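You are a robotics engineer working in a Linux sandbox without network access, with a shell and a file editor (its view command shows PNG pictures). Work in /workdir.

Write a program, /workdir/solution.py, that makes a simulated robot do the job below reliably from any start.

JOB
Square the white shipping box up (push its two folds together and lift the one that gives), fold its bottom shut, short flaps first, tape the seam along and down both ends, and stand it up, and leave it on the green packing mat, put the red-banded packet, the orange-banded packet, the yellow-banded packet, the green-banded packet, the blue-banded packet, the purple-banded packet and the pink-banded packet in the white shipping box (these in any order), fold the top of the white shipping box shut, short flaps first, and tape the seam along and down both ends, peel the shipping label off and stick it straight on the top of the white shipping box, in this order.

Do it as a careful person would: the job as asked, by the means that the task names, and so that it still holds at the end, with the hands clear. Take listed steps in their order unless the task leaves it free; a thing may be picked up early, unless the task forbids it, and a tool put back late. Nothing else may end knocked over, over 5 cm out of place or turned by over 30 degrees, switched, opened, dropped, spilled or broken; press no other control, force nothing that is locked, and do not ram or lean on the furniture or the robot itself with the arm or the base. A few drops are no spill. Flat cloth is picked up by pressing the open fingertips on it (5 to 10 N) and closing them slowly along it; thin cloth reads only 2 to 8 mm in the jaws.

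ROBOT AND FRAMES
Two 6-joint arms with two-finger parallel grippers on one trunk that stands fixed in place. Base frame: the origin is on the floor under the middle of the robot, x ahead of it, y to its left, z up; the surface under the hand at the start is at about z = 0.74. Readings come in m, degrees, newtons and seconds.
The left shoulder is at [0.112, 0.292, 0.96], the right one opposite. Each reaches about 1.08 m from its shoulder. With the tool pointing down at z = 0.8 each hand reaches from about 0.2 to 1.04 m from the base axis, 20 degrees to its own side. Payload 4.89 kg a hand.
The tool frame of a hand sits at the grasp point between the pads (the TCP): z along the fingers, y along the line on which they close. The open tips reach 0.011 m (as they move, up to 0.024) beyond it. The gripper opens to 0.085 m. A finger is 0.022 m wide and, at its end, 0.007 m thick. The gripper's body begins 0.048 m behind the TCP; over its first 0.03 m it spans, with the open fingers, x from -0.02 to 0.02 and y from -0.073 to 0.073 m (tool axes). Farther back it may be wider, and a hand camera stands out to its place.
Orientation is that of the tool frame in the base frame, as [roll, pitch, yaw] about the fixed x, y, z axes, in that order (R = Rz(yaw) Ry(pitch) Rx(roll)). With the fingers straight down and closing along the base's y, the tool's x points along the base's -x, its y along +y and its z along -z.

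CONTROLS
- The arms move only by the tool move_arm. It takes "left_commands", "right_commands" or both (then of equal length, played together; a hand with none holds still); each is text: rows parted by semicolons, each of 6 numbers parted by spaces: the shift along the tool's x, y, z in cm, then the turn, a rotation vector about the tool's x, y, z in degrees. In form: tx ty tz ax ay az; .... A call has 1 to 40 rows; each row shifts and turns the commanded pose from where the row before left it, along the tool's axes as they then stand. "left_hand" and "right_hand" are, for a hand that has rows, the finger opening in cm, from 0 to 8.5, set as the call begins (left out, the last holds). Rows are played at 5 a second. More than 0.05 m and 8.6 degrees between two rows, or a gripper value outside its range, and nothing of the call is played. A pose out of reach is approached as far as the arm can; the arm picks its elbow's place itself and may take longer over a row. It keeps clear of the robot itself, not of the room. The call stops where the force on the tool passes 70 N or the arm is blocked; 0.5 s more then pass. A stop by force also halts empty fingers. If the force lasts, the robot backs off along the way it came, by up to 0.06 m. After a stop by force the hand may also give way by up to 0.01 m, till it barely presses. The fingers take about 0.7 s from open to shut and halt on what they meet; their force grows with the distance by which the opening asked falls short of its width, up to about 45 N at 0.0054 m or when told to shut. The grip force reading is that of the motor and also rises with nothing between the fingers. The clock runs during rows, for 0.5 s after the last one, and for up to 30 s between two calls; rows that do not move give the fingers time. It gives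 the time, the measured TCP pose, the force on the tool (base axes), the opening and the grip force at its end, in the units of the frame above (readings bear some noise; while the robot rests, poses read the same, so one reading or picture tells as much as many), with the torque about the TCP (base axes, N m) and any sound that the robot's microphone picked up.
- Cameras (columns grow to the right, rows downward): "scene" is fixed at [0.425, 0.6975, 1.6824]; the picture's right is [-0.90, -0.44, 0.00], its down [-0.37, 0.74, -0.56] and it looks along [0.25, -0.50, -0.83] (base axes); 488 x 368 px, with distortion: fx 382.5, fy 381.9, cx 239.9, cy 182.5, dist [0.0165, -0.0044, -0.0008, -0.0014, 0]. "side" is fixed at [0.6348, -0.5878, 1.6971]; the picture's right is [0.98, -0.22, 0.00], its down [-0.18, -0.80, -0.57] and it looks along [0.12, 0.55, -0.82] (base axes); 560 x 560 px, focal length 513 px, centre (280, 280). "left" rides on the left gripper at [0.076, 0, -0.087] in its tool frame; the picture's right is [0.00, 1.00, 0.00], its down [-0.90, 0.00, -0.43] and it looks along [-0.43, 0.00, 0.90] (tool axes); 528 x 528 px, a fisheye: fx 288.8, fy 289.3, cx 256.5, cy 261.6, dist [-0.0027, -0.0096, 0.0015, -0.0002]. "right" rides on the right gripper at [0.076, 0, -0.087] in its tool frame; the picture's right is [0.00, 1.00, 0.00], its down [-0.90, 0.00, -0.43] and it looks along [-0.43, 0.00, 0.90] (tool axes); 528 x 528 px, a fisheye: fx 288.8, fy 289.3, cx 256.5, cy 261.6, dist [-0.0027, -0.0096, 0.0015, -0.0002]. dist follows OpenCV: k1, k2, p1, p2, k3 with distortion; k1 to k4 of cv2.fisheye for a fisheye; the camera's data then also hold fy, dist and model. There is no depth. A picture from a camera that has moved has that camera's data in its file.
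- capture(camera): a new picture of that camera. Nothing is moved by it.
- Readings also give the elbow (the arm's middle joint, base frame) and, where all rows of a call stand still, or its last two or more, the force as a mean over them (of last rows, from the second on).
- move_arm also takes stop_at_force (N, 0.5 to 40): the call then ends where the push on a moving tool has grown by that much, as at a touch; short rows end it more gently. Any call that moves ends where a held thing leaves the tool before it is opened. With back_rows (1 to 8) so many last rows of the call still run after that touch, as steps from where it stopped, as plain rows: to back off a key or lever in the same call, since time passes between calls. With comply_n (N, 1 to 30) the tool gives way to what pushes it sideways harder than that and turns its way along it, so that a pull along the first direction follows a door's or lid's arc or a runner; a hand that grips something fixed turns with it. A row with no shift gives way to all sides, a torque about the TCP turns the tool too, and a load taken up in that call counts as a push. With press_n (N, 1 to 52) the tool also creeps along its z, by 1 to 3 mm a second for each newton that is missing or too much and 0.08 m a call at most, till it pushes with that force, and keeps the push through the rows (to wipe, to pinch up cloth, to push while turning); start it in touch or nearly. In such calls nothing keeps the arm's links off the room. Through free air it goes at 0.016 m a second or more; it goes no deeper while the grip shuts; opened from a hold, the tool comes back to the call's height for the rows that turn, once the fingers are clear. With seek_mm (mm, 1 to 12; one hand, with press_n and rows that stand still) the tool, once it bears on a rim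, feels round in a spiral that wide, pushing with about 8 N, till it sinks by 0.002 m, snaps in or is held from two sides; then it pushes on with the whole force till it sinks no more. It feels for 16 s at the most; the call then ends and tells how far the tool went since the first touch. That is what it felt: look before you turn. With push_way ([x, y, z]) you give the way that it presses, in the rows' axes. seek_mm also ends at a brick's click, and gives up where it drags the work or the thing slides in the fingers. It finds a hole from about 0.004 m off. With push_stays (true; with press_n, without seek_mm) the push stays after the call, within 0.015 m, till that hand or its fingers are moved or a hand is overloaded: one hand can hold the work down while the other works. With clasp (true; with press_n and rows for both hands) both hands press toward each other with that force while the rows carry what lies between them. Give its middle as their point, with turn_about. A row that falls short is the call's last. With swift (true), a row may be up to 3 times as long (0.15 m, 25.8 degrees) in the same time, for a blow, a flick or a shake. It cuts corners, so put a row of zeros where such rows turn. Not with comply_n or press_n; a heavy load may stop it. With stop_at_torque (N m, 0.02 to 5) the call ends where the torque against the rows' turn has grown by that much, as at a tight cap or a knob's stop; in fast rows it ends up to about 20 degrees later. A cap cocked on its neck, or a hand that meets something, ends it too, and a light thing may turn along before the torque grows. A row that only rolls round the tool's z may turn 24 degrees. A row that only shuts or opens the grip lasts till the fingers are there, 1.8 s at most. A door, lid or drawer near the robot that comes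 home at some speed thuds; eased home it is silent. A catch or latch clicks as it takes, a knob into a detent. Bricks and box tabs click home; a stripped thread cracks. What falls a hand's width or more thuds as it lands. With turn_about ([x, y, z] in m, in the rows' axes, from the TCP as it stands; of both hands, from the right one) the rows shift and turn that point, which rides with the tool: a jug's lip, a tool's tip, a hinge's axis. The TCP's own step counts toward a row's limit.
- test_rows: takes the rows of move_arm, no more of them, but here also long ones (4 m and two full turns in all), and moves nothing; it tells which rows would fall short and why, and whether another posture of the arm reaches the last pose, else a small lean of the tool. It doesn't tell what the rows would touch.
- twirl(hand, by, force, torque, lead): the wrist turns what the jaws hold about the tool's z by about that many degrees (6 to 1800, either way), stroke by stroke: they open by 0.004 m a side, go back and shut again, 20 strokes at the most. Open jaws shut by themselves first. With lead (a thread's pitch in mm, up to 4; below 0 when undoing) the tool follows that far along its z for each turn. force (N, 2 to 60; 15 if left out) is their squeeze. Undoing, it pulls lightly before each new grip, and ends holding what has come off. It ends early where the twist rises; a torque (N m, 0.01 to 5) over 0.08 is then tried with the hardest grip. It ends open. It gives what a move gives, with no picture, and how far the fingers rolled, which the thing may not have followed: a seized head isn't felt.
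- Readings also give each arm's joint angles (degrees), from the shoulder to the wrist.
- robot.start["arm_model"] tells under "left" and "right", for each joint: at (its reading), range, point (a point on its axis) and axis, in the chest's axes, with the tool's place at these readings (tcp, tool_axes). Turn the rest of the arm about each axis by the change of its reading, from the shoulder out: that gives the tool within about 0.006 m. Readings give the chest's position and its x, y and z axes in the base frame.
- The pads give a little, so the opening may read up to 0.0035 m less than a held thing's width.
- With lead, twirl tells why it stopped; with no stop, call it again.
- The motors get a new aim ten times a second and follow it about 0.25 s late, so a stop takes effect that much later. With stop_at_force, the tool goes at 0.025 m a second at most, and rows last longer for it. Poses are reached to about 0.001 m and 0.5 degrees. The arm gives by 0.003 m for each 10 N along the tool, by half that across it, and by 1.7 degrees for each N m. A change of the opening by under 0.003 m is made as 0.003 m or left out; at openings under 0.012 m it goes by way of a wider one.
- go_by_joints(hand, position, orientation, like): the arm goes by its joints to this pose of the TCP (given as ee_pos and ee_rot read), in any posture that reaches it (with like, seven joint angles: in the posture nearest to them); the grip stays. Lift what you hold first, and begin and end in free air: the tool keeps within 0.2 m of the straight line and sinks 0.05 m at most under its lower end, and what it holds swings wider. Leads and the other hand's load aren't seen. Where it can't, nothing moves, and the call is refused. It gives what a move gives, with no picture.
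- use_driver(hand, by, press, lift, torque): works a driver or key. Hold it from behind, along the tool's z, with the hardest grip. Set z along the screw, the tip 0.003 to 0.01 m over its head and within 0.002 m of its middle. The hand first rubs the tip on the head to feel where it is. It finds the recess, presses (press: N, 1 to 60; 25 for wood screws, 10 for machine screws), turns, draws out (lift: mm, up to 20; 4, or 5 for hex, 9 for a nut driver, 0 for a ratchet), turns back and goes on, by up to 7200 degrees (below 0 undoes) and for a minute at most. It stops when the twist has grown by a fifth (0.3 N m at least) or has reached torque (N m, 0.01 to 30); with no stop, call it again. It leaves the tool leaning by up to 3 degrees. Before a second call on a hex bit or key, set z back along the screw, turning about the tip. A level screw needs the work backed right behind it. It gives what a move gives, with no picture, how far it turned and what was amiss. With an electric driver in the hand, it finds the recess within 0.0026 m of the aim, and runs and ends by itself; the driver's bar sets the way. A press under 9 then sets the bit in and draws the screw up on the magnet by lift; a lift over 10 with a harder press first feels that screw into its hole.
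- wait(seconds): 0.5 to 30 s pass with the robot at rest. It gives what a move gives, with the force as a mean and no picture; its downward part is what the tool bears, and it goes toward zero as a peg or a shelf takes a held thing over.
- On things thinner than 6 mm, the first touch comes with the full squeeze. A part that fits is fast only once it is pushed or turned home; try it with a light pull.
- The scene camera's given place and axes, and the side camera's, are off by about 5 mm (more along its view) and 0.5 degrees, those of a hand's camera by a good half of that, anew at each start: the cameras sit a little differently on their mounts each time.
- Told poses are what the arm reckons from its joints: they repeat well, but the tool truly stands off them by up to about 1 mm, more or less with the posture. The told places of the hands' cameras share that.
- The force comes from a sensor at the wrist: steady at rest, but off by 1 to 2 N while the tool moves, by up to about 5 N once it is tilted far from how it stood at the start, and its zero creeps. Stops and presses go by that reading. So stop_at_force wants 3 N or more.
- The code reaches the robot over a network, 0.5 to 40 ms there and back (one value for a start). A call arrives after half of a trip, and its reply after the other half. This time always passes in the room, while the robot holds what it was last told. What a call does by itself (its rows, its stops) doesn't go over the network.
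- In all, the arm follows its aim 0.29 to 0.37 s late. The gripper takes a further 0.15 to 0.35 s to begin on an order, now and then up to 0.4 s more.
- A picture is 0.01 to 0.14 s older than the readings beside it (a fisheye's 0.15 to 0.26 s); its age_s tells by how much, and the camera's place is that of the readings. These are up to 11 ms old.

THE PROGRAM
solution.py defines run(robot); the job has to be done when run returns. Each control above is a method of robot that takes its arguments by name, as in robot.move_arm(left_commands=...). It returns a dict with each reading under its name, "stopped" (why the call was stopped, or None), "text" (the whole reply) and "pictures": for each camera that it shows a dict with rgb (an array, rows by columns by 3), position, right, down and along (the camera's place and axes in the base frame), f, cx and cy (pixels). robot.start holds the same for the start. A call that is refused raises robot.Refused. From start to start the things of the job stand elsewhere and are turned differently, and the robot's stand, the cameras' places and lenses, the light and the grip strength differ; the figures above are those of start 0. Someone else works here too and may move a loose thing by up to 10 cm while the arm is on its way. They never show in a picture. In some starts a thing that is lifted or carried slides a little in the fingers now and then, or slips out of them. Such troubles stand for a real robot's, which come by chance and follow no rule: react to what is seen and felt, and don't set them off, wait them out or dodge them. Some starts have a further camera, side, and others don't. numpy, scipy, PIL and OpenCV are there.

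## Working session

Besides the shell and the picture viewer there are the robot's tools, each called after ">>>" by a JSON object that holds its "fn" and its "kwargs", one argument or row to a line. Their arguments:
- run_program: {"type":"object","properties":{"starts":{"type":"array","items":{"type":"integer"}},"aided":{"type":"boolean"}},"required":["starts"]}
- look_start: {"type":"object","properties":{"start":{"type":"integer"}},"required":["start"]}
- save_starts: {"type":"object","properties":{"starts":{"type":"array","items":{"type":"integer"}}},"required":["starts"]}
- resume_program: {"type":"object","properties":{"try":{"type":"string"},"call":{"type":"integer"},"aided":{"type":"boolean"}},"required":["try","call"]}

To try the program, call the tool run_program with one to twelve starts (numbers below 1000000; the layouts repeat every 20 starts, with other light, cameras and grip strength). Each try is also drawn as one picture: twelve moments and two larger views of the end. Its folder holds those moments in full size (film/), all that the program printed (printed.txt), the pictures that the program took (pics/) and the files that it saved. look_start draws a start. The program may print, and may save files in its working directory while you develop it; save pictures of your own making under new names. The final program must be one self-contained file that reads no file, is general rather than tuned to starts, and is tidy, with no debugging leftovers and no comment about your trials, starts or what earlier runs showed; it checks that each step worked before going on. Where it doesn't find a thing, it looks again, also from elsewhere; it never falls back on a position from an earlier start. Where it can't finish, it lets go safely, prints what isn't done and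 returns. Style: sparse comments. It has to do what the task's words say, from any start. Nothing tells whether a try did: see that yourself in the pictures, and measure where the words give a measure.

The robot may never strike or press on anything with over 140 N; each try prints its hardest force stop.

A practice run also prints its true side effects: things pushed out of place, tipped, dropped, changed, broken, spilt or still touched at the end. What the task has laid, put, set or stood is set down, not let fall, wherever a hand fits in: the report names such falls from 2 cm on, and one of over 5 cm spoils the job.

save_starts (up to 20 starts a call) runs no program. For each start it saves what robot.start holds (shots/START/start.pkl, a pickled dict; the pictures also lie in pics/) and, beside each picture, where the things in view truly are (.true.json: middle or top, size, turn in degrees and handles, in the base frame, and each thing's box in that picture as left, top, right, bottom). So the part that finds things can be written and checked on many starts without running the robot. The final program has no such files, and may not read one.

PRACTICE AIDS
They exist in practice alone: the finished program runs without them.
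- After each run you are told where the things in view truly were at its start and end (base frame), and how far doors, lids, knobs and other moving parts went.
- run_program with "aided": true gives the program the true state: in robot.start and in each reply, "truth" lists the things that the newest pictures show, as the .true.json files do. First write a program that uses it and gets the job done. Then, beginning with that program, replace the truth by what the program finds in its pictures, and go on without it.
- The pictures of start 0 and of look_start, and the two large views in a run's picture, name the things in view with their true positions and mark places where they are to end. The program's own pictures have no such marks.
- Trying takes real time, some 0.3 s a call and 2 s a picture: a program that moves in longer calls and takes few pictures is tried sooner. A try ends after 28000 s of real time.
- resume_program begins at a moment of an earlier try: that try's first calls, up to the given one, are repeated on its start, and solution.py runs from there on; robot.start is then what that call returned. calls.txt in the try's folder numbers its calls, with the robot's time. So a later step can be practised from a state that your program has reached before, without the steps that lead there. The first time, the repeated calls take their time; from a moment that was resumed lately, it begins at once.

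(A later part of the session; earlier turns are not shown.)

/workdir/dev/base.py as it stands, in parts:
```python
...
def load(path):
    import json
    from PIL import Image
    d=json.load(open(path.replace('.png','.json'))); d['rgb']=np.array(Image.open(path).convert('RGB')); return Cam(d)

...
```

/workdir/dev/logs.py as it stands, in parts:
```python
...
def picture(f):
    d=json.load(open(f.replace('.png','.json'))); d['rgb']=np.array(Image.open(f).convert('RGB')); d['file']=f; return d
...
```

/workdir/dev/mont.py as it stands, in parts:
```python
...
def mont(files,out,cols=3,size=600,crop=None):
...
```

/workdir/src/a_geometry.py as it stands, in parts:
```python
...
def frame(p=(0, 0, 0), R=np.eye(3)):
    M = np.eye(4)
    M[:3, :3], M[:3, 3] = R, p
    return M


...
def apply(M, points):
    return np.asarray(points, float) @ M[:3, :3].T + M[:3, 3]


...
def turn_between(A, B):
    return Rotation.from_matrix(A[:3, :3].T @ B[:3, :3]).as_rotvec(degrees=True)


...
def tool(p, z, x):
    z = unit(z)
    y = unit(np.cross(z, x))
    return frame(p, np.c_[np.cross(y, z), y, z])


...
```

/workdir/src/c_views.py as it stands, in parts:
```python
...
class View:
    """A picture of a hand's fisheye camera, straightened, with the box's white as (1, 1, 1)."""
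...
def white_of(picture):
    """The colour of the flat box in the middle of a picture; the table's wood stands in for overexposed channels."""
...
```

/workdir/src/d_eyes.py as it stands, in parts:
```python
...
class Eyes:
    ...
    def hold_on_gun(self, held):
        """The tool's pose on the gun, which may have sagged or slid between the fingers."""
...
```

```bash
cd /workdir && cat src/e_box.py src/f_tape.py
```

```text
# ---------------------------------------------------------------- handling the box

def drag_flat(arms, flat, goal, confirm):
    """Slide the flat box over the mat under two fingertips."""
    def spot(hand, height):
        side = SIDE[hand]
        return fingertips([-0.015, side * 0.13, height], [0.15, -side * 0.25, -1], -X)

    arms.travel({hand: flat @ spot(hand, 0.12) for hand in SIDE}, grip=0, still=3)
    confirm()
    arms.move({hand: flat @ spot(hand, 0.03) for hand in SIDE}, still=3)
    idle = {hand: arms.force(hand) for hand in SIDE}
    arms.move({hand: flat @ spot(hand, 0.007) for hand in SIDE}, step=0.008, still=3)
    for hand in SIDE:
        arms.press(hand, -Z, 9, 0.0003, idle[hand], 0.012)
    held = {hand: inv(flat) @ arms.aim[hand] for hand in SIDE}
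    path = [blend('left', flat, goal, s) for s in np.linspace(0, 1, 7)[1:]]
    arms.move({hand: [M @ held[hand] for M in path] for hand in SIDE}, step=0.012)
    arms.shift(SIDE, 0.1 * Z, step=0.02)


def square_up(arms, flat, confirm):
    """Push the folds together, lift the right one and bend it past square, so that it springs back to square."""
    def fold(hand, y, height, lean):
        inward = -SIDE[hand]
        z, face = np.array([0, inward * sin(lean), -cos(lean)]), np.array([0, inward * cos(lean), sin(lean)])
        return flat @ fingertips(np.array([0, y, height]) - 0.007 * face, z, -X)

    def left(angle, push):
        lean = np.interp(angle, [15, 50, 90], [10, 20, 35])
        return fold('left', 0.215 - push, 0.0035 + 0.014 * max(0, sin(lean) - 0.17), lean)

    def right(angle, push, inset):
        arm = 0.17 - inset
        return fold('right', -0.045 - arm * cos(angle) + push, 0.004 + arm * sin(angle), 10)

    arms.travel({'left': fold('left', 0.225, 0.1, 10), 'right': fold('right', -0.225, 0.1, 10)}, grip=0, still=3)
    confirm()
    arms.descend({'left': fold('left', 0.224, 0.0035, 10), 'right': fold('right', -0.224, 0.010, 10)})
    arms.move({'left': left(2, 0.014), 'right': right(2, 0.014, 0)}, step=0.005)
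    arc = [(6, .014, 0), (12, .012, 0), (20, .008, 0), (30, .005, 0), (40, .004, 0), (50, .003, .002),
           (60, .002, .004), (70, .001, .006), (80, .001, .008), (88, 0, .009)]
    arms.move({'left': [left(*step[:2]) for step in arc], 'right': [right(*step) for step in arc]}, step=0.015)
    arms.go('left', [shifted(arms.aim['left'], flat[:3, :3] @ [0, 0.06, 0.06]), fold('left', 0.365, 0.2, 10)])
    arms.go('right', [right(angle, 0, 0.011) for angle in (100, 110, 120, 128, 134)], step=0.012)
    arms.wait(12)
    arms.shift(['right'], 0.08 * Z, step=0.006)
    arms.shift(['right'], [0, -0.1, 0.08])


def carry(arms, box, goal, confirm, rolling=None):
    """Clasp the box by its ends and set it down at goal; given its shape, also roll it over, away from the robot."""
    ahead = unit(X - Z)
    lean, camera_side = (47, 1) if rolling else (36, -1)

    def clasp(hand, out):
        inward = -SIDE[hand] * Y
        z, face = cos(lean) * ahead + sin(lean) * inward, cos(lean) * inward - sin(lean) * ahead
        return fingertips(-inward * (HALF_L + out) - 0.027 * ahead - 0.011 * face, z, camera_side * face, 0.05)

    def let_go(across):
        arms.shift(SIDE, -0.014 * Z, step=0.002, touch=3)
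        arms.move({hand: shifted(arms.aim[hand], side * 0.025 * across + 0.003 * Z) for hand, side in SIDE.items()}, step=0.01)
        arms.move({hand: within_reach(hand, shifted(arms.aim[hand], side * 0.04 * across + 0.15 * Z))
                   for hand, side in SIDE.items()})

    arms.travel({hand: within_reach(hand, shifted(box @ clasp(hand, 0.045), 0.13 * Z)) for hand in SIDE},
                grip=0.05, still=3)
    confirm()
    arms.descend({hand: box @ clasp(hand, 0.02) for hand in SIDE})
    idle = {hand: arms.force(hand) for hand in SIDE}
    arms.move({hand: box @ clasp(hand, -0.005) for hand in SIDE}, step=0.008, still=3)
    squeeze = np.mean([side * (arms.force(hand) - idle[hand]) @ box[:3, 1] for hand, side in SIDE.items()])
    trace('squeeze', squeeze)
    if squeeze < 6:
        arms.move({hand: box @ clasp(hand, 0.04) for hand in SIDE})
        raise Trouble('the hands did not find the ends of the box')

    path = []
    for s in np.linspace(0, 1, 16):
        R = rot(Z, yaw_of(box) + s * (yaw_of(goal) - yaw_of(box))) @ rot(Y, 90 * s if rolling else 0)
        p = box[:3, 3] + s * (goal[:3, 3] - box[:3, 3])
        if rolling:
            p[2] = TABLE - np.min(np.vstack(rolling) @ R[2])
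        path.append(frame(p + 0.008 * Z, R))
    arms.move({hand: [M @ clasp(hand, -0.005) for M in path] for hand in SIDE}, step=0.02, turn=6.1, still=2)
    let_go(goal[:3, 1])


def fold_short_flaps(arms, box, bend, confirm):
    """Both at once, so that their pushes cancel; bent far in and held, they stay about level."""
    def at(hand, angle, out=0.002):
        outward = SIDE[hand] * Y
        along, normal = cos(angle) * Z - sin(angle) * outward, cos(angle) * outward + sin(angle) * Z
        lean = np.interp(angle, [0, 90, 130, 165], [35, 30, 22, 9])
        point = 0.1317 * outward + 0.047 * Z + 0.068 * along
        return box @ touching(point, normal, -sin(lean) * outward - cos(lean) * Z, outward, out)

    arms.travel({hand: shifted(at(hand, 0, 0.04), 0.07 * Z) for hand in SIDE}, grip=0, still=3)
    confirm()
    arms.move({hand: at(hand, 0, 0.012) for hand in SIDE}, step=0.02)
    blocked = arms.move({hand: [at(hand, a) for a in np.linspace(0, bend, 16)] for hand in SIDE},
                        step=0.006, touch=22)
    arms.wait(12)
    arms.move({hand: [at(hand, a, 0.004) for a in (125, 100, 75, 50)] for hand in SIDE}, step=0.015)
    arms.move({hand: shifted(arms.aim[hand], SIDE[hand] * 0.06 * box[:3, 1] + 0.09 * Z) for hand in SIDE})
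    return not blocked


def fold_long_flaps(arms, box, confirm):
    """True once they are creased; False if they catch on short flaps that stand too high."""
    def at(hand, angle, out=0.002):
        outward, own_side = SIDE[hand] * box[:3, 0], SIDE[hand] * Y
        along, normal = cos(angle) * Z - sin(angle) * outward, cos(angle) * outward + sin(angle) * Z
        point = box[:3, 3] + 0.0867 * outward + 0.051 * Z + 0.066 * along
        return touching(point, normal, -sin(38) * own_side - cos(38) * Z, outward, out)

    arms.travel({hand: within_reach(hand, shifted(at(hand, 0, 0.04), 0.08 * Z)) for hand in SIDE}, grip=0, still=3)
    confirm()
    arms.move({hand: at(hand, 0, 0.014) for hand in SIDE}, step=0.02)
    caught = arms.move({hand: [at(hand, a) for a in np.linspace(0, 50, 6)] for hand in SIDE}, step=0.005, touch=18)
    if caught:
        arms.move({hand: at(hand, 0, 0.03) for hand in SIDE}, step=0.01)
    else:
        arms.move({hand: [at(hand, a) for a in np.linspace(60, 92, 4)] for hand in SIDE}, step=0.008)
        arms.wait(8)
        arms.move({hand: [at(hand, a, 0.004) for a in (75, 60, 45, 30)] for hand in SIDE}, step=0.012)
    arms.move({hand: shifted(arms.aim[hand], [0, SIDE[hand] * 0.08, 0.08]) for hand in SIDE})
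    return not caught


# ---------------------------------------------------------------- taping

ROLLER_PUSH = 7
GUN_GRASP = tool([0.045, 0, 0], [sin(30), 0, -cos(30)], X)


def gun_grasp(gun):
    """The grasp on the lying gun, turned by the few degrees that keep the last joint off its stop."""
    for turn in (0, 2, -2, 4, -4, 6, -6, 8, -8, 10, -10):
        pose = gun @ frame(GUN_GRASP[:3, 3], rot(Z, turn) @ GUN_GRASP[:3, :3])
        if all(in_reach('right', shifted(pose, up * Z)) for up in (0, 0.06, 0.12)):
            return pose
    raise Trouble('the tape gun is out of reach')


def gun_carry_pose(grasp):
    p = np.array([min(grasp[0, 3], 0.68), grasp[1, 3], 1.1])
    z = unit([1, 0, -1])
    return tool(p, z, rot(z, 0.9 * roll_of('right', grasp)) @ -wrist('right', p, z)[1])


def take_gun(arms, gun, refine):
    grasp = gun_grasp(gun)
    arms.travel({'left': arms.rest_pose('left'), 'right': gun_carry_pose(grasp)})
    arms.go('right', shifted(grasp, 0.12 * Z), grip=0.085, still=3)
    grasp = gun_grasp(refine(gun))
    arms.go('right', shifted(grasp, 0.05 * Z), grip=0.055, still=2)
    if arms.go('right', grasp, step=0.005, touch=15):
        arms.shift(['right'], 0.1 * Z)
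        raise Trouble('the fingers landed on the tape gun')
    arms.grip('right', 0)
    if not 0.016 < arms.opening('right') < 0.027:
        arms.grip('right', 0.055)
        arms.shift(['right'], 0.1 * Z)
        raise Trouble('the fingers missed the handle of the tape gun')
    arms.go('right', [shifted(grasp, 0.12 * Z), gun_carry_pose(grasp)], step=0.025, carrying=True)
    return grasp


def put_gun_back(arms, grasp):
    arms.go('right', [gun_carry_pose(grasp), shifted(grasp, 0.12 * Z), shifted(grasp, 0.03 * Z)],
            step=0.03, still=2, carrying=True)
    arms.go('right', shifted(grasp, -0.003 * Z), step=0.003, touch=7)
    arms.grip('right', 0.055)
    arms.go('right', [shifted(grasp, 0.12 * Z), gun_carry_pose(grasp)])


def hold_down(arms, over, onto, grip, force):
    arms.go('left', over, grip=grip, still=3)
    idle = arms.force('left')
    arms.go('left', onto, step=0.008, still=3)
    arms.press('left', -Z, force, 0.0004, idle, 0.02)


def tape_seam(arms, box, held, confirm):
    """One strip, up the right end, along the seam and down the left end; held is the tool's pose on the gun."""
    def gun(y, z, lean, x=0.0):
        R = rot(X, -lean) @ np.c_[-Z, -Y, -X]
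        return box @ frame(np.array([x, y, z]) - R @ ROLLER, R) @ held

    def across(y, height):
        return box @ fingertips([0, y, height + 0.0055], [0, -sin(30), -cos(30)], Y, 0.085)

    def beside(height):
        z = box[:3, :3] @ unit([-0.75, -0.6, -1])
        return touching(apply(box, [0.071, 0.085, height]), Z, z, -X)

    def land(into, give):
        into, idle = box[:3, :3] @ into, arms.force('right')
        arms.shift(['right'], 0.005 * into, step=0.003, still=3, carrying=True)
        arms.press('right', into, ROLLER_PUSH, give, idle, 0.03)
        return into, ROLLER_PUSH, give, idle

    def roll(push, *strokes):
        for stroke in strokes:
            arms.shift(['right'], box[:3, :3] @ stroke, step=0.006, still=3, carrying=True)
            arms.press('right', *push, 0.012)

    def steer(*poses):
        arms.go('right', [gun(*pose) for pose in poses], step=0.008, turn=5, still=3, carrying=True)

    wall, top = HALF_L + ROLLER_RADIUS, LID + ROLLER_RADIUS
    arms.go('right', gun(-wall - 0.04, 0.08, -25), step=0.03, carrying=True)
    arms.travel({'left': across(0.1, 0.19)}, grip=0.085, still=3)
    confirm()
    hold_down(arms, across(0.1, 0.12), across(0.1, LID - 0.006), 0.085, 26)
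    arms.go('right', gun(-wall - 0.02, 0.004, -50), step=0.02, carrying=True)
    steer((-wall - 0.004, 0.004, -50))
    roll(land(Y, 0.001), 0.022 * Z, 0.022 * Z)
    steer((-wall - 0.003, 0.048, -50), (-wall - 0.003, 0.058, -35), (-wall + 0.001, top + 0.001, -15),
          (-HALF_L, top + 0.004, 8), (-0.117, top + 0.004, 22))
    push = land(-Z, 0.0005)
    roll(push, 0.025 * Y, 0.028 * Y)
    arms.go('left', [across(0.1, LID + 0.01), across(0.12, 0.11)], step=0.012)
    hold_down(arms, [beside(0.12), beside(0.07)], beside(LID - 0.003), 0, 24)
    roll(push, 0.05 * Y, 0.05 * Y, 0.05 * Y, 0.04 * Y)
    steer((0.124, top + 0.004, 22), (HALF_L + 0.004, top + 0.004, 40), (wall + 0.003, top - 0.003, 60),
          (wall + 0.004, 0.048, 70))
    roll(land(-Y, 0.001), -0.023 * Z, -0.023 * Z)
    steer((wall + 0.004, 0.002, 70), (wall + 0.012, 0.002, 45))
    arms.go('right', [gun(wall + 0.04, 0.04, 42), gun(wall + 0.02, 0.13, 45, -0.02),
                      gun(0.05, 0.14, 30, -0.04), gun(-0.14, 0.14, 0, -0.02)], step=0.03, carrying=True)
    arms.go('left', [beside(LID + 0.01), shifted(beside(0.13), 0.08 * Y)], step=0.015)
```

```bash
cd /workdir && cat src/g_packets.py src/h_label.py src/z_job.py && cat dev/logs.py dev/mock.py dev/mockrun.py dev/show.py dev/mont.py; cat /tmp/v.py
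```

```text
# ---------------------------------------------------------------- packets

PACKET = np.array([0.094, 0.043, 0.02])
PACKET_GRASP = tool([0, 0, 0.028], -Z, X)
FLOOR = 0.007 - LID
# Places in the box (across, along, layer): flat, and out of the way of the short flaps when these are bent in.
SLOTS = [(x, y, 0) for x in (0.053, -0.056, -0.002) for y in (0.051, -0.051)] + [(0, 0, 1)]


def packet_grasp(packet, box):
    """Of the two grasps across the packet, one in reach whose camera stays off the box."""
    options = [packet @ planar(0, 0, 0, turn) @ PACKET_GRASP for turn in (0, 180)]
    options = [P for P in options if in_reach('left', P) and in_reach('left', shifted(P, 0.1 * Z))]

    def merit(P):
        camera = apply(inv(box) @ P, [0.076, 0, 0])
        return min(camera[1], HALF_L + 0.06) * 5000 - abs(roll_of('left', P))

    return max(options, key=merit, default=None)


def pick_packet(arms, grasp):
    arms.go('left', shifted(grasp, 0.035 * Z), grip=0.061)
    if arms.go('left', grasp, step=0.005, touch=10):
        arms.shift(['left'], 0.06 * Z)
        raise Trouble('the fingers landed on a packet')
    arms.grip('left', 0.034)
    if not 0.038 < arms.opening('left') < 0.048:
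        arms.grip('left', 0.061)
        arms.shift(['left'], 0.06 * Z)
        raise Trouble('the fingers missed a packet')
    arms.go('left', [shifted(grasp, 0.05 * Z), raised('left', grasp, CLEAR)], step=0.03, carrying=True)


def stow_packet(arms, box, slot):
    x, y, layer = slot
    laid = planar(x, y, FLOOR + layer * PACKET[2], -90 if y >= 0 else 90)
    lean = 18 if x > 0.02 else -25 if x < -0.02 else 0
    edge = frame(laid[:3, 3] - np.sign(lean) * PACKET[1] / 2 * X)
    rolled = edge @ frame(R=rot(Y, -lean)) @ inv(edge)
    down = box @ rolled @ laid @ PACKET_GRASP
    level = box @ shifted(laid, [-x, -0.2 * y, 0.05]) @ PACKET_GRASP
    above = raised('left', level, CLEAR)
    arms.go('left', [above, level, shifted(down, 0.024 * Z)], step=0.025, still=2, carrying=True)
    arms.go('left', shifted(down, 0.001 * Z), step=0.002, touch=5, carrying=True)
    trace('short by', arms.aim['left'][2, 3] - down[2, 3], arms.force('left'))
    arms.grip('left', 0.05)
    arms.go('left', [arms.aim['left'] @ frame(-0.025 * Z), level, above], step=0.025)


# ---------------------------------------------------------------- the label

def pinch(label, x, height, pitch):
    """The right hand's pose for holding the label's near end by its faces."""
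    return label @ fingertips([x, 0, height], [cos(pitch), 0, -sin(pitch)], Y)


def peel_label(arms, label):
    arms.travel({'right': pinch(label, -0.11, 0.12, 22)}, grip=0.022)
    arms.go('right', pinch(label, -0.085, 0.008, 22), step=0.025, still=2)
    if arms.go('right', pinch(label, -0.046, 0.004, 22), step=0.005, touch=5):
        arms.go('right', [pinch(label, -0.1, 0.008, 22), pinch(label, -0.11, 0.12, 22)], step=0.02)
        raise Trouble('the fingers ran into the label feeder')
    arms.grip('right', 0)
    arms.go('right', [pinch(label, -0.045, 0.025, 22), pinch(label, -0.035, 0.07, 26), pinch(label, -0.03, 0.15, 35)],
            step=0.006)


def dab(arms, label, x, y=0.0):
    def finger(height):
        return touching(apply(label, [x, y, height]), Z, label[:3, :3] @ [-sin(20), 0, -cos(20)], -X)

    hold_down(arms, finger(0.012), finger(0), 0, 8)


def lay_label(arms, spot):
    """Lay the far end down first, pin it with the left hand, let go and press the rest on."""
    def held(height):
        return pinch(spot, 0.06 - np.sqrt(0.105 ** 2 - height ** 2), height, 35)

    arms.go('right', [shifted(held(0.085), 0.04 * Z), held(0.085)], step=0.02, still=3)
    arms.go('right', [held(height) for height in (0.07, 0.055, 0.04, 0.028, 0.017)], step=0.005, still=2)
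    trace('laid', things(arms).get('shipping label'))
    arms.travel({'left': fingertips(apply(spot, [0.06, 0, 0.08]), spot[:3, :3] @ [-sin(20), 0, -cos(20)], -X)}, grip=0)
    for x in (0.048, 0.024, 0):
        dab(arms, spot, x)
        if x:
            arms.shift(['left'], 0.012 * Z)
    trace('pinned', things(arms).get('shipping label'))
    arms.grip('right', 0.018)
    arms.go('right', [pinch(spot, -0.09, 0.017, 35), pinch(spot, -0.14, 0.1, 35)], step=0.006)
    trace('let go', things(arms).get('shipping label'))
    for x in (-0.024, -0.048):
        arms.shift(['left'], 0.025 * Z)
        dab(arms, spot, x)
    arms.shift(['left'], 0.1 * Z)


# ---------------------------------------------------------------- the job

class Job:
    def __init__(self, robot):
        self.arms = Arms(robot)
        self.eyes = Eyes(self.arms)
        self.shape, self.box = FLAT, None

    def spot(self, shape, dx, dy, yaw=0):
        return placed(shape, self.eyes.mat[0, 3] + dx, self.eyes.mat[1, 3] + dy, yaw)

    def confirm(self):
        self.eyes.confirm_box(self.shape, self.box)

    def advance(self, action, shape, expected, done=lambda: True):
        """Act until the box is seen in that shape."""
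        for _ in range(4):
            try:
                action()
            except Trouble as trouble:
                print('Trying again:', trouble)
                self.arms.back_off()
            self.shape, self.box = self.eyes.find_box([(shape, expected), (self.shape, self.box)])
            if self.shape is shape and done():
                return
        raise Trouble('the box did not come into shape')

    def is_at(self, goal, distance=0.02, turn=5):
        return np.all(np.less(gap(self.box, goal), (distance, turn)))

    def bring(self, dx, dy, yaw):
        goal = self.spot(self.shape, dx, dy, yaw)
        if not self.is_at(goal):
            self.advance(lambda: carry(self.arms, self.box, goal, self.confirm), self.shape, goal,
                         lambda: self.is_at(goal))

    def roll_over(self, shape, dx, dy):
        goal = self.spot(shape, dx, dy)
        self.advance(lambda: carry(self.arms, self.box, goal, self.confirm, self.shape), shape, goal)

    def toward_middle(self, depth):
        return np.clip(-self.eyes.mat[1, 3], -0.01 if depth == LID else -0.04, 0.04)

    def square(self):
        self.box = self.eyes.survey()
        goal = self.spot(FLAT, -0.06, -0.005)
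        if not self.is_at(goal, 0.008, 3):
            self.advance(lambda: drag_flat(self.arms, self.box, goal, self.confirm), FLAT, goal,
                         lambda: self.is_at(goal, 0.012, 4))
        tube = lying(OPEN_END)
        self.advance(lambda: square_up(self.arms, self.box, self.confirm), tube, self.spot(tube, -0.06, 0.088))
        self.roll_over(standing(OPEN_END, 0, 0), -0.06, self.toward_middle(OPEN_END))

    def fold(self, depth, bend):
        self.advance(lambda: fold_short_flaps(self.arms, self.box, bend, self.confirm), standing(depth, 88, 0), self.box)
        self.bring(-0.06, self.toward_middle(depth), 45 + (self.eyes.mat[:2, 3] - [0.75, 0]) @ [-20, 30])
        self.advance(lambda: fold_long_flaps(self.arms, self.box, self.confirm), standing(depth, 90, 50), self.box)

    def tape(self, depth):
        grasp = take_gun(self.arms, self.eyes.find_gun(), self.eyes.confirm_gun)
        tape_seam(self.arms, self.box, GUN_GRASP, lambda: self.eyes.confirm_box(self.shape, self.box, ['left']))
        put_gun_back(self.arms, grasp)
        self.shape, self.box = self.eyes.find_box([(standing(depth, 90, 90), self.box)])
        self.eyes.taped(self.box)

    def stand_up(self):
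        self.bring(-0.07, 0.02, 0)
        self.roll_over(lying(LID), -0.055, 0.03)
        self.roll_over(standing(LID, 0, 0), -0.06, 0.025)
        self.bring(-0.06, 0, 0)

    def pack(self):
        self.arms.rest(['right'])
        packets = self.eyes.find_packets()
        for name, slot in zip(sorted(packets, key=lambda name: packets[name][0, 3]), SLOTS):
            grasp = packet_grasp(packets[name], self.box)
            self.arms.travel({'left': shifted(grasp, 0.1 * Z)}, grip=0.061, still=3)
            packet = self.eyes.close_look(name, packets[name])
            pick_packet(self.arms, packet_grasp(packet, self.box))
            stow_packet(self.arms, self.box, slot)
        self.eyes.look_into(self.box)
        self.shape, self.box = self.eyes.find_box([(self.shape, self.box)])

    def label(self):
        self.bring(-0.04, 0, 0)
        peel_label(self.arms, self.eyes.find_label())
        lay_label(self.arms, self.box @ planar(0.036, 0, LID, 90))
        self.eyes.check_label(self.box)

    def steps(self):
        return [('square the box up', self.square),
                ('fold its bottom shut', lambda: self.fold(OPEN_END, 147)),
                ('tape its bottom', lambda: self.tape(OPEN_END)),
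                ('stand it up', self.stand_up),
                ('put the packets in', self.pack),
                ('fold its top shut', lambda: self.fold(LID, 144)),
                ('tape its top', lambda: self.tape(LID)),
                ('stick the label on', self.label)]


import sys,glob,pickle,json; sys.path.insert(0,'/workdir/dev')
import numpy as np
from PIL import Image
def picture(f):
    d=json.load(open(f.replace('.png','.json'))); d['rgb']=np.array(Image.open(f).convert('RGB')); d['file']=f; return d
def log(run):
    run=sorted(glob.glob('/workdir/runs/%s*'%run))[-1]
    L=pickle.load(open(glob.glob(run+'/**/log.pkl',recursive=True)[0],'rb'))
    fs=[f for f in sorted(glob.glob(run+'/pics/*.png')) if not f.split('/')[-1].startswith('000_')]
    for e in L: e['files']=[fs[n] for n,h,o in e['ids']]
    return L
"""Kinematic stand-in: plays the motion code without the simulator, reports reach and clearances."""
import sys; sys.path.insert(0,'/workdir/dev')
import job
from job import *
import col
class Mock(job.Arms):
    def __init__(s,mat):
        s.aim={h:s.rest_pose(h) for h in SIDE}; s.sounds=[]; s.w={h:0.085 for h in SIDE}; s.mat=mat; s.tag=''; s.worst={}; s.q={h:None for h in SIDE}; s.gun=None; s.n=0; s.width=0.022; s.ticks=0
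    def force(s,h): s.ticks+=1; return np.zeros(3)
    def opening(s,h): return s.width
    def wait(s,t): pass
    def press(s,*a): return 0
    def note(s,k,v,why=''):
        k=(s.tag,k)
        if k not in s.worst or v<s.worst[k][0]: s.worst[k]=(v,why)
    def move(s,ways,step=0.04,turn=7.5,grip=None,still=0,touch=None,carrying=False,**k):
        ways={h:[w] if isinstance(w,np.ndarray) else list(w) for h,w in ways.items()}
        for h in ways:
            if grip is not None: s.w[h]=grip
        for row in s.rows(ways,max(step,0.025),turn):
            s.aim.update(row); C={}
            for h in SIDE:
                P=s.aim[h]
                if h in row:
                    st,_,ac=wrist(h,P[:3,3],P[:3,2])
                    s.note('reach',0.99-st,h); s.note('j7',(175-abs(roll_of(h,P)))/1000,h); s.note('sing',0.96-abs(ac@P[:3,2]),h)
                    q,ok=col.solve(h,P,s.q[h]); s.q[h]=q if ok else None
                elif s.q[h] is None: s.q[h],_=col.solve(h,P)
                if s.q[h] is None: continue
                C[h]=col.caps(h,s.q[h],s.w[h])
                if h=='right' and s.gun is not None: C[h]+=col.gun_caps(P@inv(s.gun))
                if h not in row: continue
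                p,r,n=col.pts(C[h]); mx,my=s.mat
                def boxd(name,lo,hi,skip=()):
                    d=np.linalg.norm(np.maximum(np.maximum(np.array(lo)-p,p-np.array(hi)),0),axis=1)-r+np.isin(n,skip); s.note(name,d.min(),h+' '+n[d.argmin()])
                boxd('table',[mx-0.19,-1,0.7],[2,1,0.74],('fin','roller','plate','roll','handle') if 'seam' not in s.tag else ('fin',))
                if s.gun is None and 'gun' not in s.tag: boxd('gun',[mx-0.06,my-0.36,0.74],[mx+0.2,my-0.235,0.797])
                if 'label' not in s.tag: boxd('feeder',[mx-0.13,my-0.6,0.74],[mx+0.25,my-0.39,0.816])
                if 'packet' not in s.tag: boxd('packets',[mx-0.19,my+0.24,0.74],[mx+0.3,my+0.6,0.761])
                ok=np.abs(p[:,1]-my)<0.2+r; d=((mx+0.175-p[:,0])*cos(30)+(p[:,2]-0.74)*sin(30))-r+~ok+(p[:,2]>1.1); s.note('poster',d.min(),h+' '+n[d.argmin()])
            if len(C)==2: s.note('arms',*col.clear(C['left'],C['right']))
        return False
    def report(s,lim=0.012):
        return ['%s:%s=%.0f(%s)'%(t,k,v*1000,w) for (t,k),(v,w) in s.worst.items() if v<(lim if k not in('reach','j7','sing') else 0.002)]
import sys; sys.path.insert(0,'/workdir/dev')
from mock import *
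import json,glob
job.trace=lambda *a:None
job.things=lambda a:{}
class Fake(job.Eyes):
    def views(s,h): pass
    def survey(s): s.look_down(np.array([0.77,0,TABLE]),0.48,back=0.08); t=s.T['white shipping box']; return planar(*t['centre'][:2],TABLE,t['yaw']+90)@frame([0,-0.085,0])
    def find_box(s,c):
        shape,g=c[0]; top=g[2,3]+np.vstack(shape)[:,2].max()
        s.look_down(np.array([*g[:2,3],top]),np.interp(top-TABLE,[0,0.19],[0.42,0.29])); return c[0]
    def confirm_box(s,*a): pass
    def find_gun(s): s.arms.rest(['left']); s.look_down(apply(s.mat,[0.02,-0.31,0.04]),0.36,0.04,0.05,['right']); return s.mat@frame([-0.078,-0.327,GUN_HEIGHT])
    def confirm_gun(s,g): return g
    def taped(s,box): s.look_down(box[:3,3]+LID*Z,0.2,0.3)
    def find_packets(s):
        s.arms.width=0.043; s.look_down(apply(s.mat,[0.03,0.39,0]),0.42,0.04,0.06,['left'])
        P={n:planar(*t['centre'][:2],TABLE,t['yaw']) for n,t in s.T.items() if 'packet' in n}
        for p in P.values(): p[0,3]=min(p[0,3],0.9)
        return P
    def close_look(s,n,g): return g
    def look_into(s,box): s.arms.width=0.022; s.look_down(box[:3,3],0.36,0.02,0.0,['left'])
    def find_label(s): s.arms.rest(['left']); s.look_down(apply(s.mat,[0.05,-0.47,0.075]),0.3,0.04,0.08,['right']); t=s.T['shipping label']; return planar(*t['centre'][:2],LABEL_HEIGHT,t['yaw']+90)
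    def check_label(s,b): pass
class M2(Mock):
    def force(s,h): s.ticks+=1; return SIDE[h]*np.array([-5,10.,0])*s.n
    def move(s,*a,**k): s.n+=1; return super().move(*a,**k)
for st in map(int,sys.argv[1:]):
    T={}
    for f in glob.glob(f'/workdir/shots/{st}/pics/*.true.json'):
        for t in json.load(open(f))['things']: T[t['name']]=t
    mat=T['green packing mat']['top'][:2]
    J=Job.__new__(Job); J.arms=a=M2(mat); J.eyes=Fake(a); J.eyes.T=T; J.eyes.mat=planar(*mat,TABLE,0); J.shape=FLAT
    def wrapfn(name):
        f=orig[name]
        def g(*x,**k):
            a.tag=a.step+'/'+name
            if name=='tape_seam': a.gun=GUN_GRASP
            r=f(*x,**k); a.gun=None; a.tag=a.step; return r
        setattr(job,name,g)
    if 'orig' not in globals(): orig={n:getattr(job,n) for n in 'carry drag_flat square_up fold_short_flaps fold_long_flaps take_gun tape_seam put_gun_back pick_packet stow_packet peel_label lay_label'.split()}
    for n in orig: wrapfn(n)
    for (name,f),short in zip(J.steps(),'sq fb tb up pk ft tt lb'.split()):
        a.step=a.tag=short; f()
    print(st,mat,' '.join(r for r in a.report(0.006) if 'gun:feeder' not in r and 'back:feeder' not in r and 'square_up' not in r))
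import cv2,numpy as np
def overlay(E,shape,poses,size=450):
    out=[]
    for v,m in E.maps:
        im=np.dstack([(m*100+128)]*3).astype(np.uint8)
        for p,c in zip(poses,[(0,0,255),(0,255,0)]):
            cs=cv2.findContours(v.cover(shape,p),cv2.RETR_EXTERNAL,cv2.CHAIN_APPROX_NONE)[0]; cv2.drawContours(im,cs,-1,c,1)
        out.append(cv2.resize(im,(size,size),interpolation=cv2.INTER_AREA))
    return out
def sheet(ims,cols,name='/workdir/v/m.png'):
    ims=ims+[0*ims[0]]*(-len(ims)%cols)
    cv2.imwrite(name,np.vstack([np.hstack(ims[i:i+cols]) for i in range(0,len(ims),cols)]))
import sys,glob
from PIL import Image, ImageDraw
def mont(files,out,cols=3,size=600,crop=None):
    ims=[Image.open(f).convert('RGB') for f in files]
    if crop: ims=[i.crop(crop) for i in ims]
    h=max(int(i.size[1]*size/i.size[0]) for i in ims)
    W=Image.new('RGB',(size*min(cols,len(ims)),h*((len(ims)+cols-1)//cols)))
    for k,(i,f) in enumerate(zip(ims,files)):
        j=i.resize((size,int(i.size[1]*size/i.size[0])),Image.LANCZOS); ImageDraw.Draw(j).text((3,3),f.split('/')[-1],fill=(255,255,0))
        W.paste(j,((k%cols)*size,(k//cols)*h))
    W.save(out)
if __name__=='__main__':
    run=sorted(glob.glob('/workdir/runs/%s*'%sys.argv[1]))[-1] if sys.argv[1]!='last' else sorted(glob.glob('/workdir/runs/*'))[-1]
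    fs=[f for f in sorted(glob.glob(run+'/pics/*.png')) if not f.split('/')[-1].startswith('000_')]
    sel=sys.argv[2] if len(sys.argv)>2 else ':'
    fs=eval('fs[%s]'%sel) if ':' in sel else [fs[int(i)] for i in sel.split(',')]
    mont(fs,'/workdir/v/m.png',int(sys.argv[3]) if len(sys.argv)>3 else 3,int(sys.argv[4]) if len(sys.argv)>4 else 500, eval(sys.argv[5]) if len(sys.argv)>5 else None)
    print(run,[f.split('/')[-1] for f in fs])
import sys,time; sys.path.insert(0,'/workdir/dev')
from logs import *
from job import *
from show import *
L=log('038')
class A:
    def rest(s,h): pass
class Off(Eyes):
    def views(s,h=None):
        V=[]
        for f,(n,h,o) in zip(s.e['files'],s.e['ids']):
            p=picture(f)
            if s.mat is None: s.white[h]=white_of(p)
            V.append(View(p,s.white[h],o))
        return V
    def look_down(s,*a,**k): return s.views()
E=Off(A()); d=lambda p,q,per=360: None if p is None else (((p-q)[:2,3]*1000).round(1).tolist(),round(wrap(yaw_of(p)-yaw_of(q),per),1))
tp=lambda t: planar(*t['centre'][:2],TABLE,t['yaw'])
for i,e in enumerate(L):
    E.e=e; k=e['kind']; t=time.time(); o=None
    if k=='survey': E.find_mat(); o=d(E.mat,e['mat'])
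    if k=='box': s,p=E.find_box(e['cands']); o=s is e['shape'],d(p,e['pose']); box=e['pose']
    if k=='confirm': o=d(E.box_evidence(E.views()).fit(e['shape'],e['pose'],0.06),e['pose']),d(E.box_evidence(E.views()).fit(e['shape'],shifted(e['pose'],[0.02,0,0]),0.06),e['pose']),d(E.box_evidence(E.views()).fit(e['shape'],shifted(e['pose'],[-0.02,0,0]),0.06),e['pose'])
    if k in('gun','gun2'): o=d(E.gun_in(E.views()),true_gun(e['truth']['blue tape gun']))
    if k=='packets': o={n:d(p,tp(e['truth'][n+'-banded packet']),180) for n,p in E.packets_in(E.views()[0],BANDS,box).items()}
    if k=='packet': o=d(E.packet_below(e['name'].split('-')[0],box),tp(e['truth'][e['name']]),180)
    if k=='into': o={n:d(p,tp(e['truth'][n+'-banded packet']),180) for n,p in E.packets_inside(box).items()}
    if k=='label': o=d(E.label_in(E.views()),tp(e['truth']['shipping label']),90)
    if k=='tape': o=E.tape_is_whole(box)
    print(i,k,str(o).replace('np.float64',''),'%.1f'%(time.time()-t))
```

View /workdir/start0/pics/000_side.png

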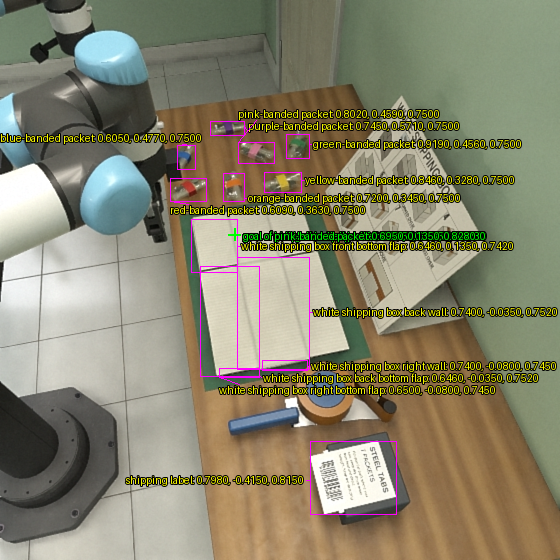

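```bash
cd /workdir && cat dev/truth_eyes.py && python3 -c "
import json
for t in json.load(open('shots/0/pics/000_side.true.json'))['things']: print(t)
" | cut -c1-260; ls runs/043*/ ; ls runs/043*/pics | head -50 | tr '\n' ' '
```

```text
"""Eyes that take the real pictures but answer from the true state, and log both."""
import job,pickle
from job import *
class TruthEyes(job.Eyes):
    def __init__(s,arms): super().__init__(arms); s.log=[]; s.n=0; s.known={}
    def views(s,hands):
        s.truth={}; s.ids=[]
        for h in hands:
            r=s.arms.robot.capture(camera=h); s.ids.append((s.n,h,s.arms.opening(h))); s.n+=1
            s.truth.update({t['name'].replace('white shipping ',''):t for t in r.get('truth',[])})
        s.known.update(s.truth)
    def rec(s,kind,**k):
        s.log.append(dict(kind=kind,ids=s.ids,truth=s.truth,mat=s.mat,**k)); pickle.dump(s.log,open('log.pkl','wb'))
    def tbox(s,shape):
        t=s.truth.get('box inside')
        if t is None: print('no truth for box'); return None
        M=placed(shape,*t['top'][:2],wrap(t['yaw']+90,180))
        if shape is FLAT: return M@frame([0.045,-0.085,0])
        if len(shape)==1: return M@frame([0.045 if shape[0][:,0].max()>0.1 else -0.045,0,0])
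        return M
    def survey(s):
        s.look_down(np.array([0.77,0,TABLE]),0.48,back=0.08)
        s.mat=planar(*s.truth['green packing mat']['top'][:2],TABLE,0); b=s.tbox(FLAT); s.rec('survey',shape=FLAT,pose=b); return b
    def find_box(s,cands):
        shape,g=cands[0]; top=g[2,3]+np.vstack(shape)[:,2].max()
        s.look_down(np.array([*g[:2,3],top]),np.interp(top-TABLE,[0,0.19],[0.42,0.29]))
        b=s.tbox(shape); s.rec('box',cands=cands,shape=shape,pose=b); b=g if b is None else b
        print('box t=%.0f'%s.arms.reply['clock'],(b-g)[:2,3].round(3),round(yaw_of(b)-yaw_of(g)),' '.join('%s=%.0f'%(''.join(w[0] for w in n.split()[1:]),t['now']) for n,t in sorted(s.truth.items()) if 'now' in t and abs(t['now'])>2 and abs(t['now']-90)>2))
        return shape,b
    def confirm_box(s,shape,box,hands=SIDE):
        s.views(hands); b=s.tbox(shape); s.rec('confirm',shape=shape,guess=box,pose=b)
        if b is not None and gap(b,box)[0]>0.01: raise Trouble('MOVED %s'%(b-box)[:2,3])
    def find_gun(s):
        s.arms.rest(['left'])
        s.look_down(apply(s.mat,[0.02,-0.31,0.04]),0.36,0.04,0.05,['right']); s.rec('gun')
        return true_gun(s.known['blue tape gun'])
    def confirm_gun(s,gun):
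        s.views(['right']); s.rec('gun2',guess=gun); return true_gun(s.truth['blue tape gun']) if 'blue tape gun' in s.truth else gun
    def taped(s,box):
        s.look_down(box[:3,3]+LID*Z,0.2,0.3); s.rec('tape',pose=box)
    def find_packets(s):
        s.look_down(apply(s.mat,[0.03,0.39,0]),0.42,0.04,0.06,['left']); s.rec('packets')
        return {n:planar(*t['centre'][:2],TABLE,t['yaw']) for n,t in s.truth.items() if 'packet' in n}
    def close_look(s,name,guess):
        s.views(['left']); s.rec('packet',name=name,guess=guess); t=s.truth[name]; p=planar(*t['centre'][:2],TABLE,t['yaw'])
        if gap(p,guess)[0]>0.01: print('MOVED',name,(p-guess)[:2,3])
        return p
    def look_into(s,box):
        s.look_down(box[:3,3],0.36,0.02,0.0,['left']); s.rec('into',pose=box)
    def find_label(s):
        s.arms.rest(['left'])
        s.look_down(apply(s.mat,[0.05,-0.47,0.075]),0.3,0.04,0.08,['right']); s.rec('label')
        t=s.truth['shipping label']; return planar(*t['centre'][:2],LABEL_HEIGHT,t['yaw']+90)
    def check_label(s,box):
        s.look_down(box[:3,3]+LID*Z,0.3); s.rec('labelled',pose=box); t=s.truth.get('shipping label'); print(t and (apply(inv(box),t['centre']),t['yaw'],t['tilt'],t['foot_top_z']))
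{'name': 'white shipping box', 'centre': [0.74, 0.135, 0.742], 'size': [0.26, 0.101, 0.004], 'yaw': -90.0, 'tilt': 0, 'foot_top_z': [0.74, 0.743]}
{'name': 'green packing mat', 'top': [0.748, 0.05, 0.74], 'size': [0.47, 0.345], 'yaw': 90.0}
{'name': 'red-banded packet', 'centre': [0.609, 0.363, 0.75], 'size': [0.094, 0.043, 0.02], 'yaw': -157.0, 'tilt': 0, 'foot_top_z': [0.74, 0.761], 'box': [170, 178, 206, 201]}
{'name': 'white shipping box inside', 'top': [0.695, 0.135, 0.828], 'size': [0.248, 0.158], 'yaw': -90.0}
{'name': 'orange-banded packet', 'centre': [0.72, 0.345, 0.75], 'size': [0.094, 0.043, 0.02], 'yaw': -92.0, 'tilt': 0, 'foot_top_z': [0.74, 0.761], 'box': [223, 173, 244, 201]}
{'name': 'yellow-banded packet', 'centre': [0.846, 0.328, 0.75], 'size': [0.094, 0.043, 0.02], 'yaw': 8.0, 'tilt': 0, 'foot_top_z': [0.74, 0.761], 'box': [264, 172, 301, 192]}
{'name': 'green-banded packet', 'centre': [0.919, 0.456, 0.75], 'size': [0.094, 0.043, 0.02], 'yaw': 60.0, 'tilt': 0, 'foot_top_z': [0.74, 0.761], 'box': [286, 134, 309, 158]}
{'name': 'blue-banded packet', 'centre': [0.605, 0.477, 0.75], 'size': [0.094, 0.043, 0.02], 'yaw': -121.0, 'tilt': 0, 'foot_top_z': [0.74, 0.761], 'box': [177, 145, 195, 169]}
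{'name': 'purple-banded packet', 'centre': [0.745, 0.571, 0.75], 'size': [0.094, 0.043, 0.02], 'yaw': -177.0, 'tilt': 0, 'foot_top_z': [0.74, 0.761], 'box': [210, 121, 244, 135]}
{'name': 'pink-banded packet', 'centre': [0.802, 0.459, 0.75], 'size': [0.094, 0.043, 0.02], 'yaw': -40.0, 'tilt': 0, 'foot_top_z': [0.74, 0.761], 'box': [238, 142, 274, 163]}
{'name': 'shipping label', 'centre': [0.798, -0.415, 0.815], 'size': [0.092, 0.12, 0.0], 'yaw': -90.0, 'tilt': 0, 'foot_top_z': [0.815, 0.816], 'box': [310, 441, 396, 514]}
{'name': 'white shipping box back bottom flap', 'centre': [0.646, -0.035, 0.752], 'handles': [[0.611, -0.077, 0.752]], 'moves': 'turns', 'axis': [0.0, -1.0, 0.0], 'pivot': [0.689, -0.035, 0.752], 'now': 0.0, 'shut_open': [90.0, 0.0], 'box': [200, 266, 259, 376
{'name': 'white shipping box right bottom flap', 'centre': [0.65, -0.08, 0.745], 'handles': [[0.615, -0.053, 0.744]], 'moves': 'turns', 'axis': [0.0, 1.0, -0.03], 'pivot': [0.693, -0.08, 0.745], 'now': -0.0, 'shut_open': [90.0, 0.0], 'box': [219, 368, 259, 377
{'name': 'white shipping box front bottom flap', 'centre': [0.646, 0.135, 0.742], 'handles': [[0.611, 0.177, 0.742]], 'moves': 'turns', 'axis': [0.0, 1.0, 0.0], 'pivot': [0.689, 0.135, 0.742], 'now': 0.0, 'shut_open': [90.0, 0.0], 'box': [191, 219, 237, 272]}
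{'name': 'white shipping box back wall', 'centre': [0.74, -0.035, 0.752], 'moves': 'turns', 'axis': [-1.0, 0.0, 0.0], 'pivot': [0.74, -0.165, 0.75], 'now': 178.0, 'shut_open': [90.0, 0.0], 'box': [237, 257, 309, 369]}
{'name': 'white shipping box right wall', 'centre': [0.74, -0.08, 0.745], 'moves': 'turns', 'axis': [-1.0, 0.0, 0.0], 'pivot': [0.74, 0.005, 0.743], 'now': 2.0, 'shut_open': [90.0, 0.0], 'box': [262, 360, 307, 370]}
calls.txt
film
film.png
log.pkl
pics
printed.txt
solution.py
000_left.json 000_left.png 000_right.json 000_right.png 000_scene.json 000_scene.png 000_side.json 000_side.png 002_left.json 002_left.png 003_right.json 003_right.png 006_left.json 006_left.png 007_right.json 007_right.png 022_left.json 022_left.png 023_right.json 023_right.png 026_left.json 026_left.png 027_right.json 027_right.png 042_left.json 042_left.png 043_right.json 043_right.png 046_left.json 046_left.png 047_right.json 047_right.png 058_left.json 058_left.png 059_right.json 059_right.png 061_left.json 061_left.png 062_right.json 062_right.png 071_left.json 071_left.png 072_right.json 072_right.png 075_left.json 075_left.png 076_right.json 076_right.png 086_left.json 086_left.png 
```

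```bash
cd /workdir && python3 -c "
import sys,glob; sys.path.insert(0,'dev')
from mont import mont
fs=glob.glob('runs/041*/pics/372_right.png')+glob.glob('runs/043*/pics/128_right.png')+glob.glob('runs/043*/pics/166_right.png')
print(fs); mont(fs,'v/m.png',3,500)"; cat runs/043*/printed.txt | tail -42 | cut -c1-150
```

```text
['runs/041_start0/pics/372_right.png', 'runs/043_start43/pics/128_right.png', 'runs/043_start43/pics/166_right.png']
box t=194 [-0.004 -0.001] 5 bbf=50 fbf=50
== tape its bottom 194 0.1
1.9 [-0. -7.  1.] [  -0. -147.    1.] w22.0 [] [93. 17. -8.]
2.0 [-1. -7. -0.] [  -1. -146.   22.] w22.0 [] [93. 18. -8.]
1.5 [-0. -8.  1.] [  -1. -145.   44.] w22.4 [] [93. 18. -7.]
1.4 [-1.  2.  8.] [  -0. -117.   65.] w22.0 [] [93. 18. -7.]
0.0 [ 0. -1.  7.] [  1. -95.  65.] w22.0 [] None
0.0 [-0. -0.  6.] [  1. -67.  65.] w22.0 [] None
2.5 [-0.  1.  6.] [  1. -17.  65.] w22.0 [] None
-0.8 [ 0. -0.  7.] [ 2. 31. 65.] w22.0 [] None
-1.3 [ 0. -0.  8.] [ 2. 82. 65.] w22.0 [] None
-0.5 [ 0. -0.  7.] [  2. 122.  65.] w22.0 [] [94. 17. -8.]
4.9 [0. 7. 0.] [  3. 142.  45.] w22.0 [] [94. 17. -7.]
0.0 [-0.  7.  0.] [  3. 142.  23.] w22.0 [] [93. 16. -7.]
0.0 [0. 8. 0.] [  3. 142.  -0.] w22.0 [] [94. 17. -7.]
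box t=340 [ 0.006 -0.007] 1 bbf=53 fbf=53
== stand it up 343 0.0
squeeze 11.0865
box t=367 [0.001 0.001] 0 bbf=53 fbf=53
squeeze 16.35
box t=399 [0.001 0.   ] 0 fbf=53
squeeze 15.05
box t=430 [0.01 0.  ] 0 
squeeze 13.35
box t=453 [-0.006  0.002] 0 
== put the packets in 453 0.1
short by 0.001 [-2.1  0.   3.9]
short by 0.001 [-1.2 -0.2  3.2]
short by 0.001 [-0.7 -0.4 -1.2]
short by 0.001 [-0.1  0.2 -1.6]
short by 0.001 [-1.1 -0.4 -0.6]
short by 0.001 [-0.2 -0.3 -0.6]
short by 0.001 [-0.1 -0.3 -0.8]
box t=673 [0.132 0.01 ] 5 bbf=45 bw=92 lw=88
== fold its top shut 673 0.2
Trying again: stopped in row 5 (right hand): the force on the tool passed its limit at 88 N (the readings are from after the stop); the commanded pose
box t=698 [-0.002  0.001] -1 
squeeze 10.2275
box t=722 [-0.003 -0.005] -1 bbf=44
box t=738 [0.002 0.002] 0 bbf=44 btf=35 lbf=88
== tape its top 738 0.1
TROUBLE stopped in row 6 (left hand): the force on the tool passed its limit at 84 N (the readings are from after the stop); the commanded pose is now
```

View /workdir/v/m.png

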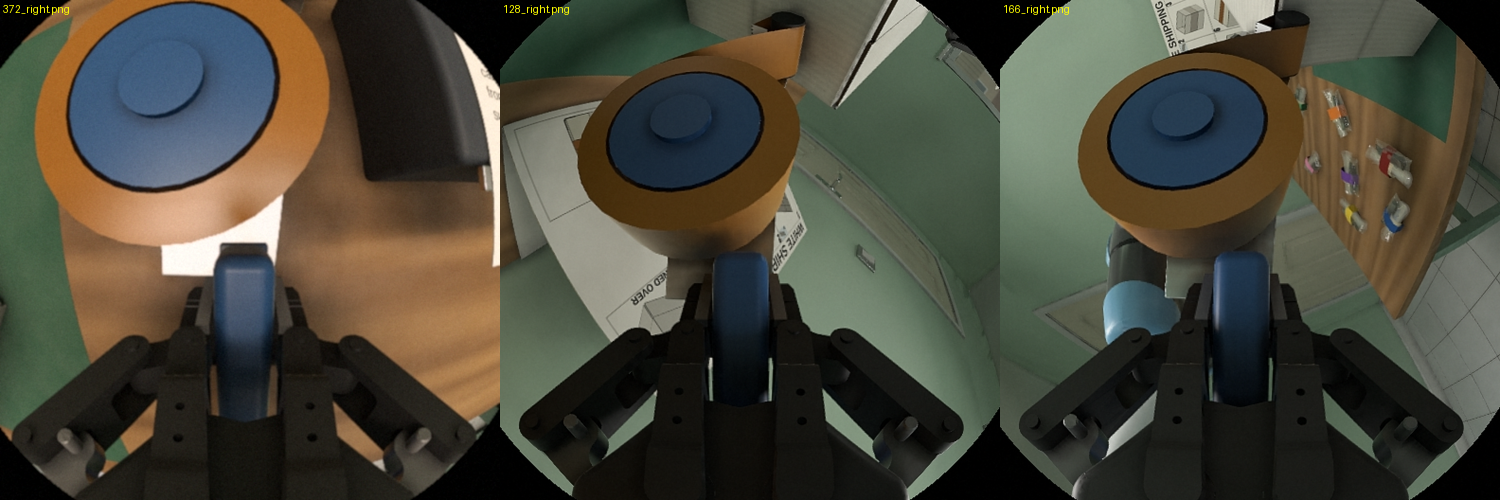

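```bash
cd /workdir && cat > /tmp/h.py <<'E'
import sys,time; sys.path.insert(0,'/workdir/dev')
from logs import *
from job import *
import job
TOLD=frame([0.0774,0,-0.087],CAMERA[:3,:3])
def toolpose(p):
    C=frame(p['position'],Rotation.from_matrix(np.c_[p['right'],p['down'],p['along']]).as_matrix()); return C@inv(TOLD)
for run,names,G in(('041',['372'],tool([0.047,0,0],[sin(18),0,-cos(18)],X)),('043',['128','131','166'],GUN_GRASP)):
    d=glob.glob('/workdir/runs/%s*'%run)[0]
    w=white_of(picture(sorted(glob.glob(d+'/pics/00[1-9]_right.png'))[0]))
    for n in names:
        p=picture(d+'/pics/%s_right.png'%n)
        class A:
            def pose(s,h): return toolpose(p)
        E=Eyes(A()); E.views=lambda h:[View(p,w,0.022)]
        t=time.time()
        try: H=E.hold_on_gun(G)
        except Trouble as e: print(e); continue
        D=G@inv(H)
        print(run,n,(apply(D,[0.091,0.0185,0])*1000).round(1),(apply(D,ROLLER)*1000).round(1),(apply(D,G[:3,3])*1000).round(1),turn_between(np.eye(4),D).round(1),'%.1f'%(time.time()-t))
E
python3 /tmp/h.py; grep -n "\[9" runs/041*/printed.txt | tail -3 | cut -c1-160
```

```text
Traceback (most recent call last):
  File "/tmp/h.py", line 10, in <module>
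    w=white_of(picture(sorted(glob.glob(d+'/pics/00[1-9]_right.png'))[0]))
                       ~~~~~~~~~~~~~~~~~~~~~~~~~~~~~~~~~~~~~~~~~~~~~~^^^
IndexError: list index out of range
```

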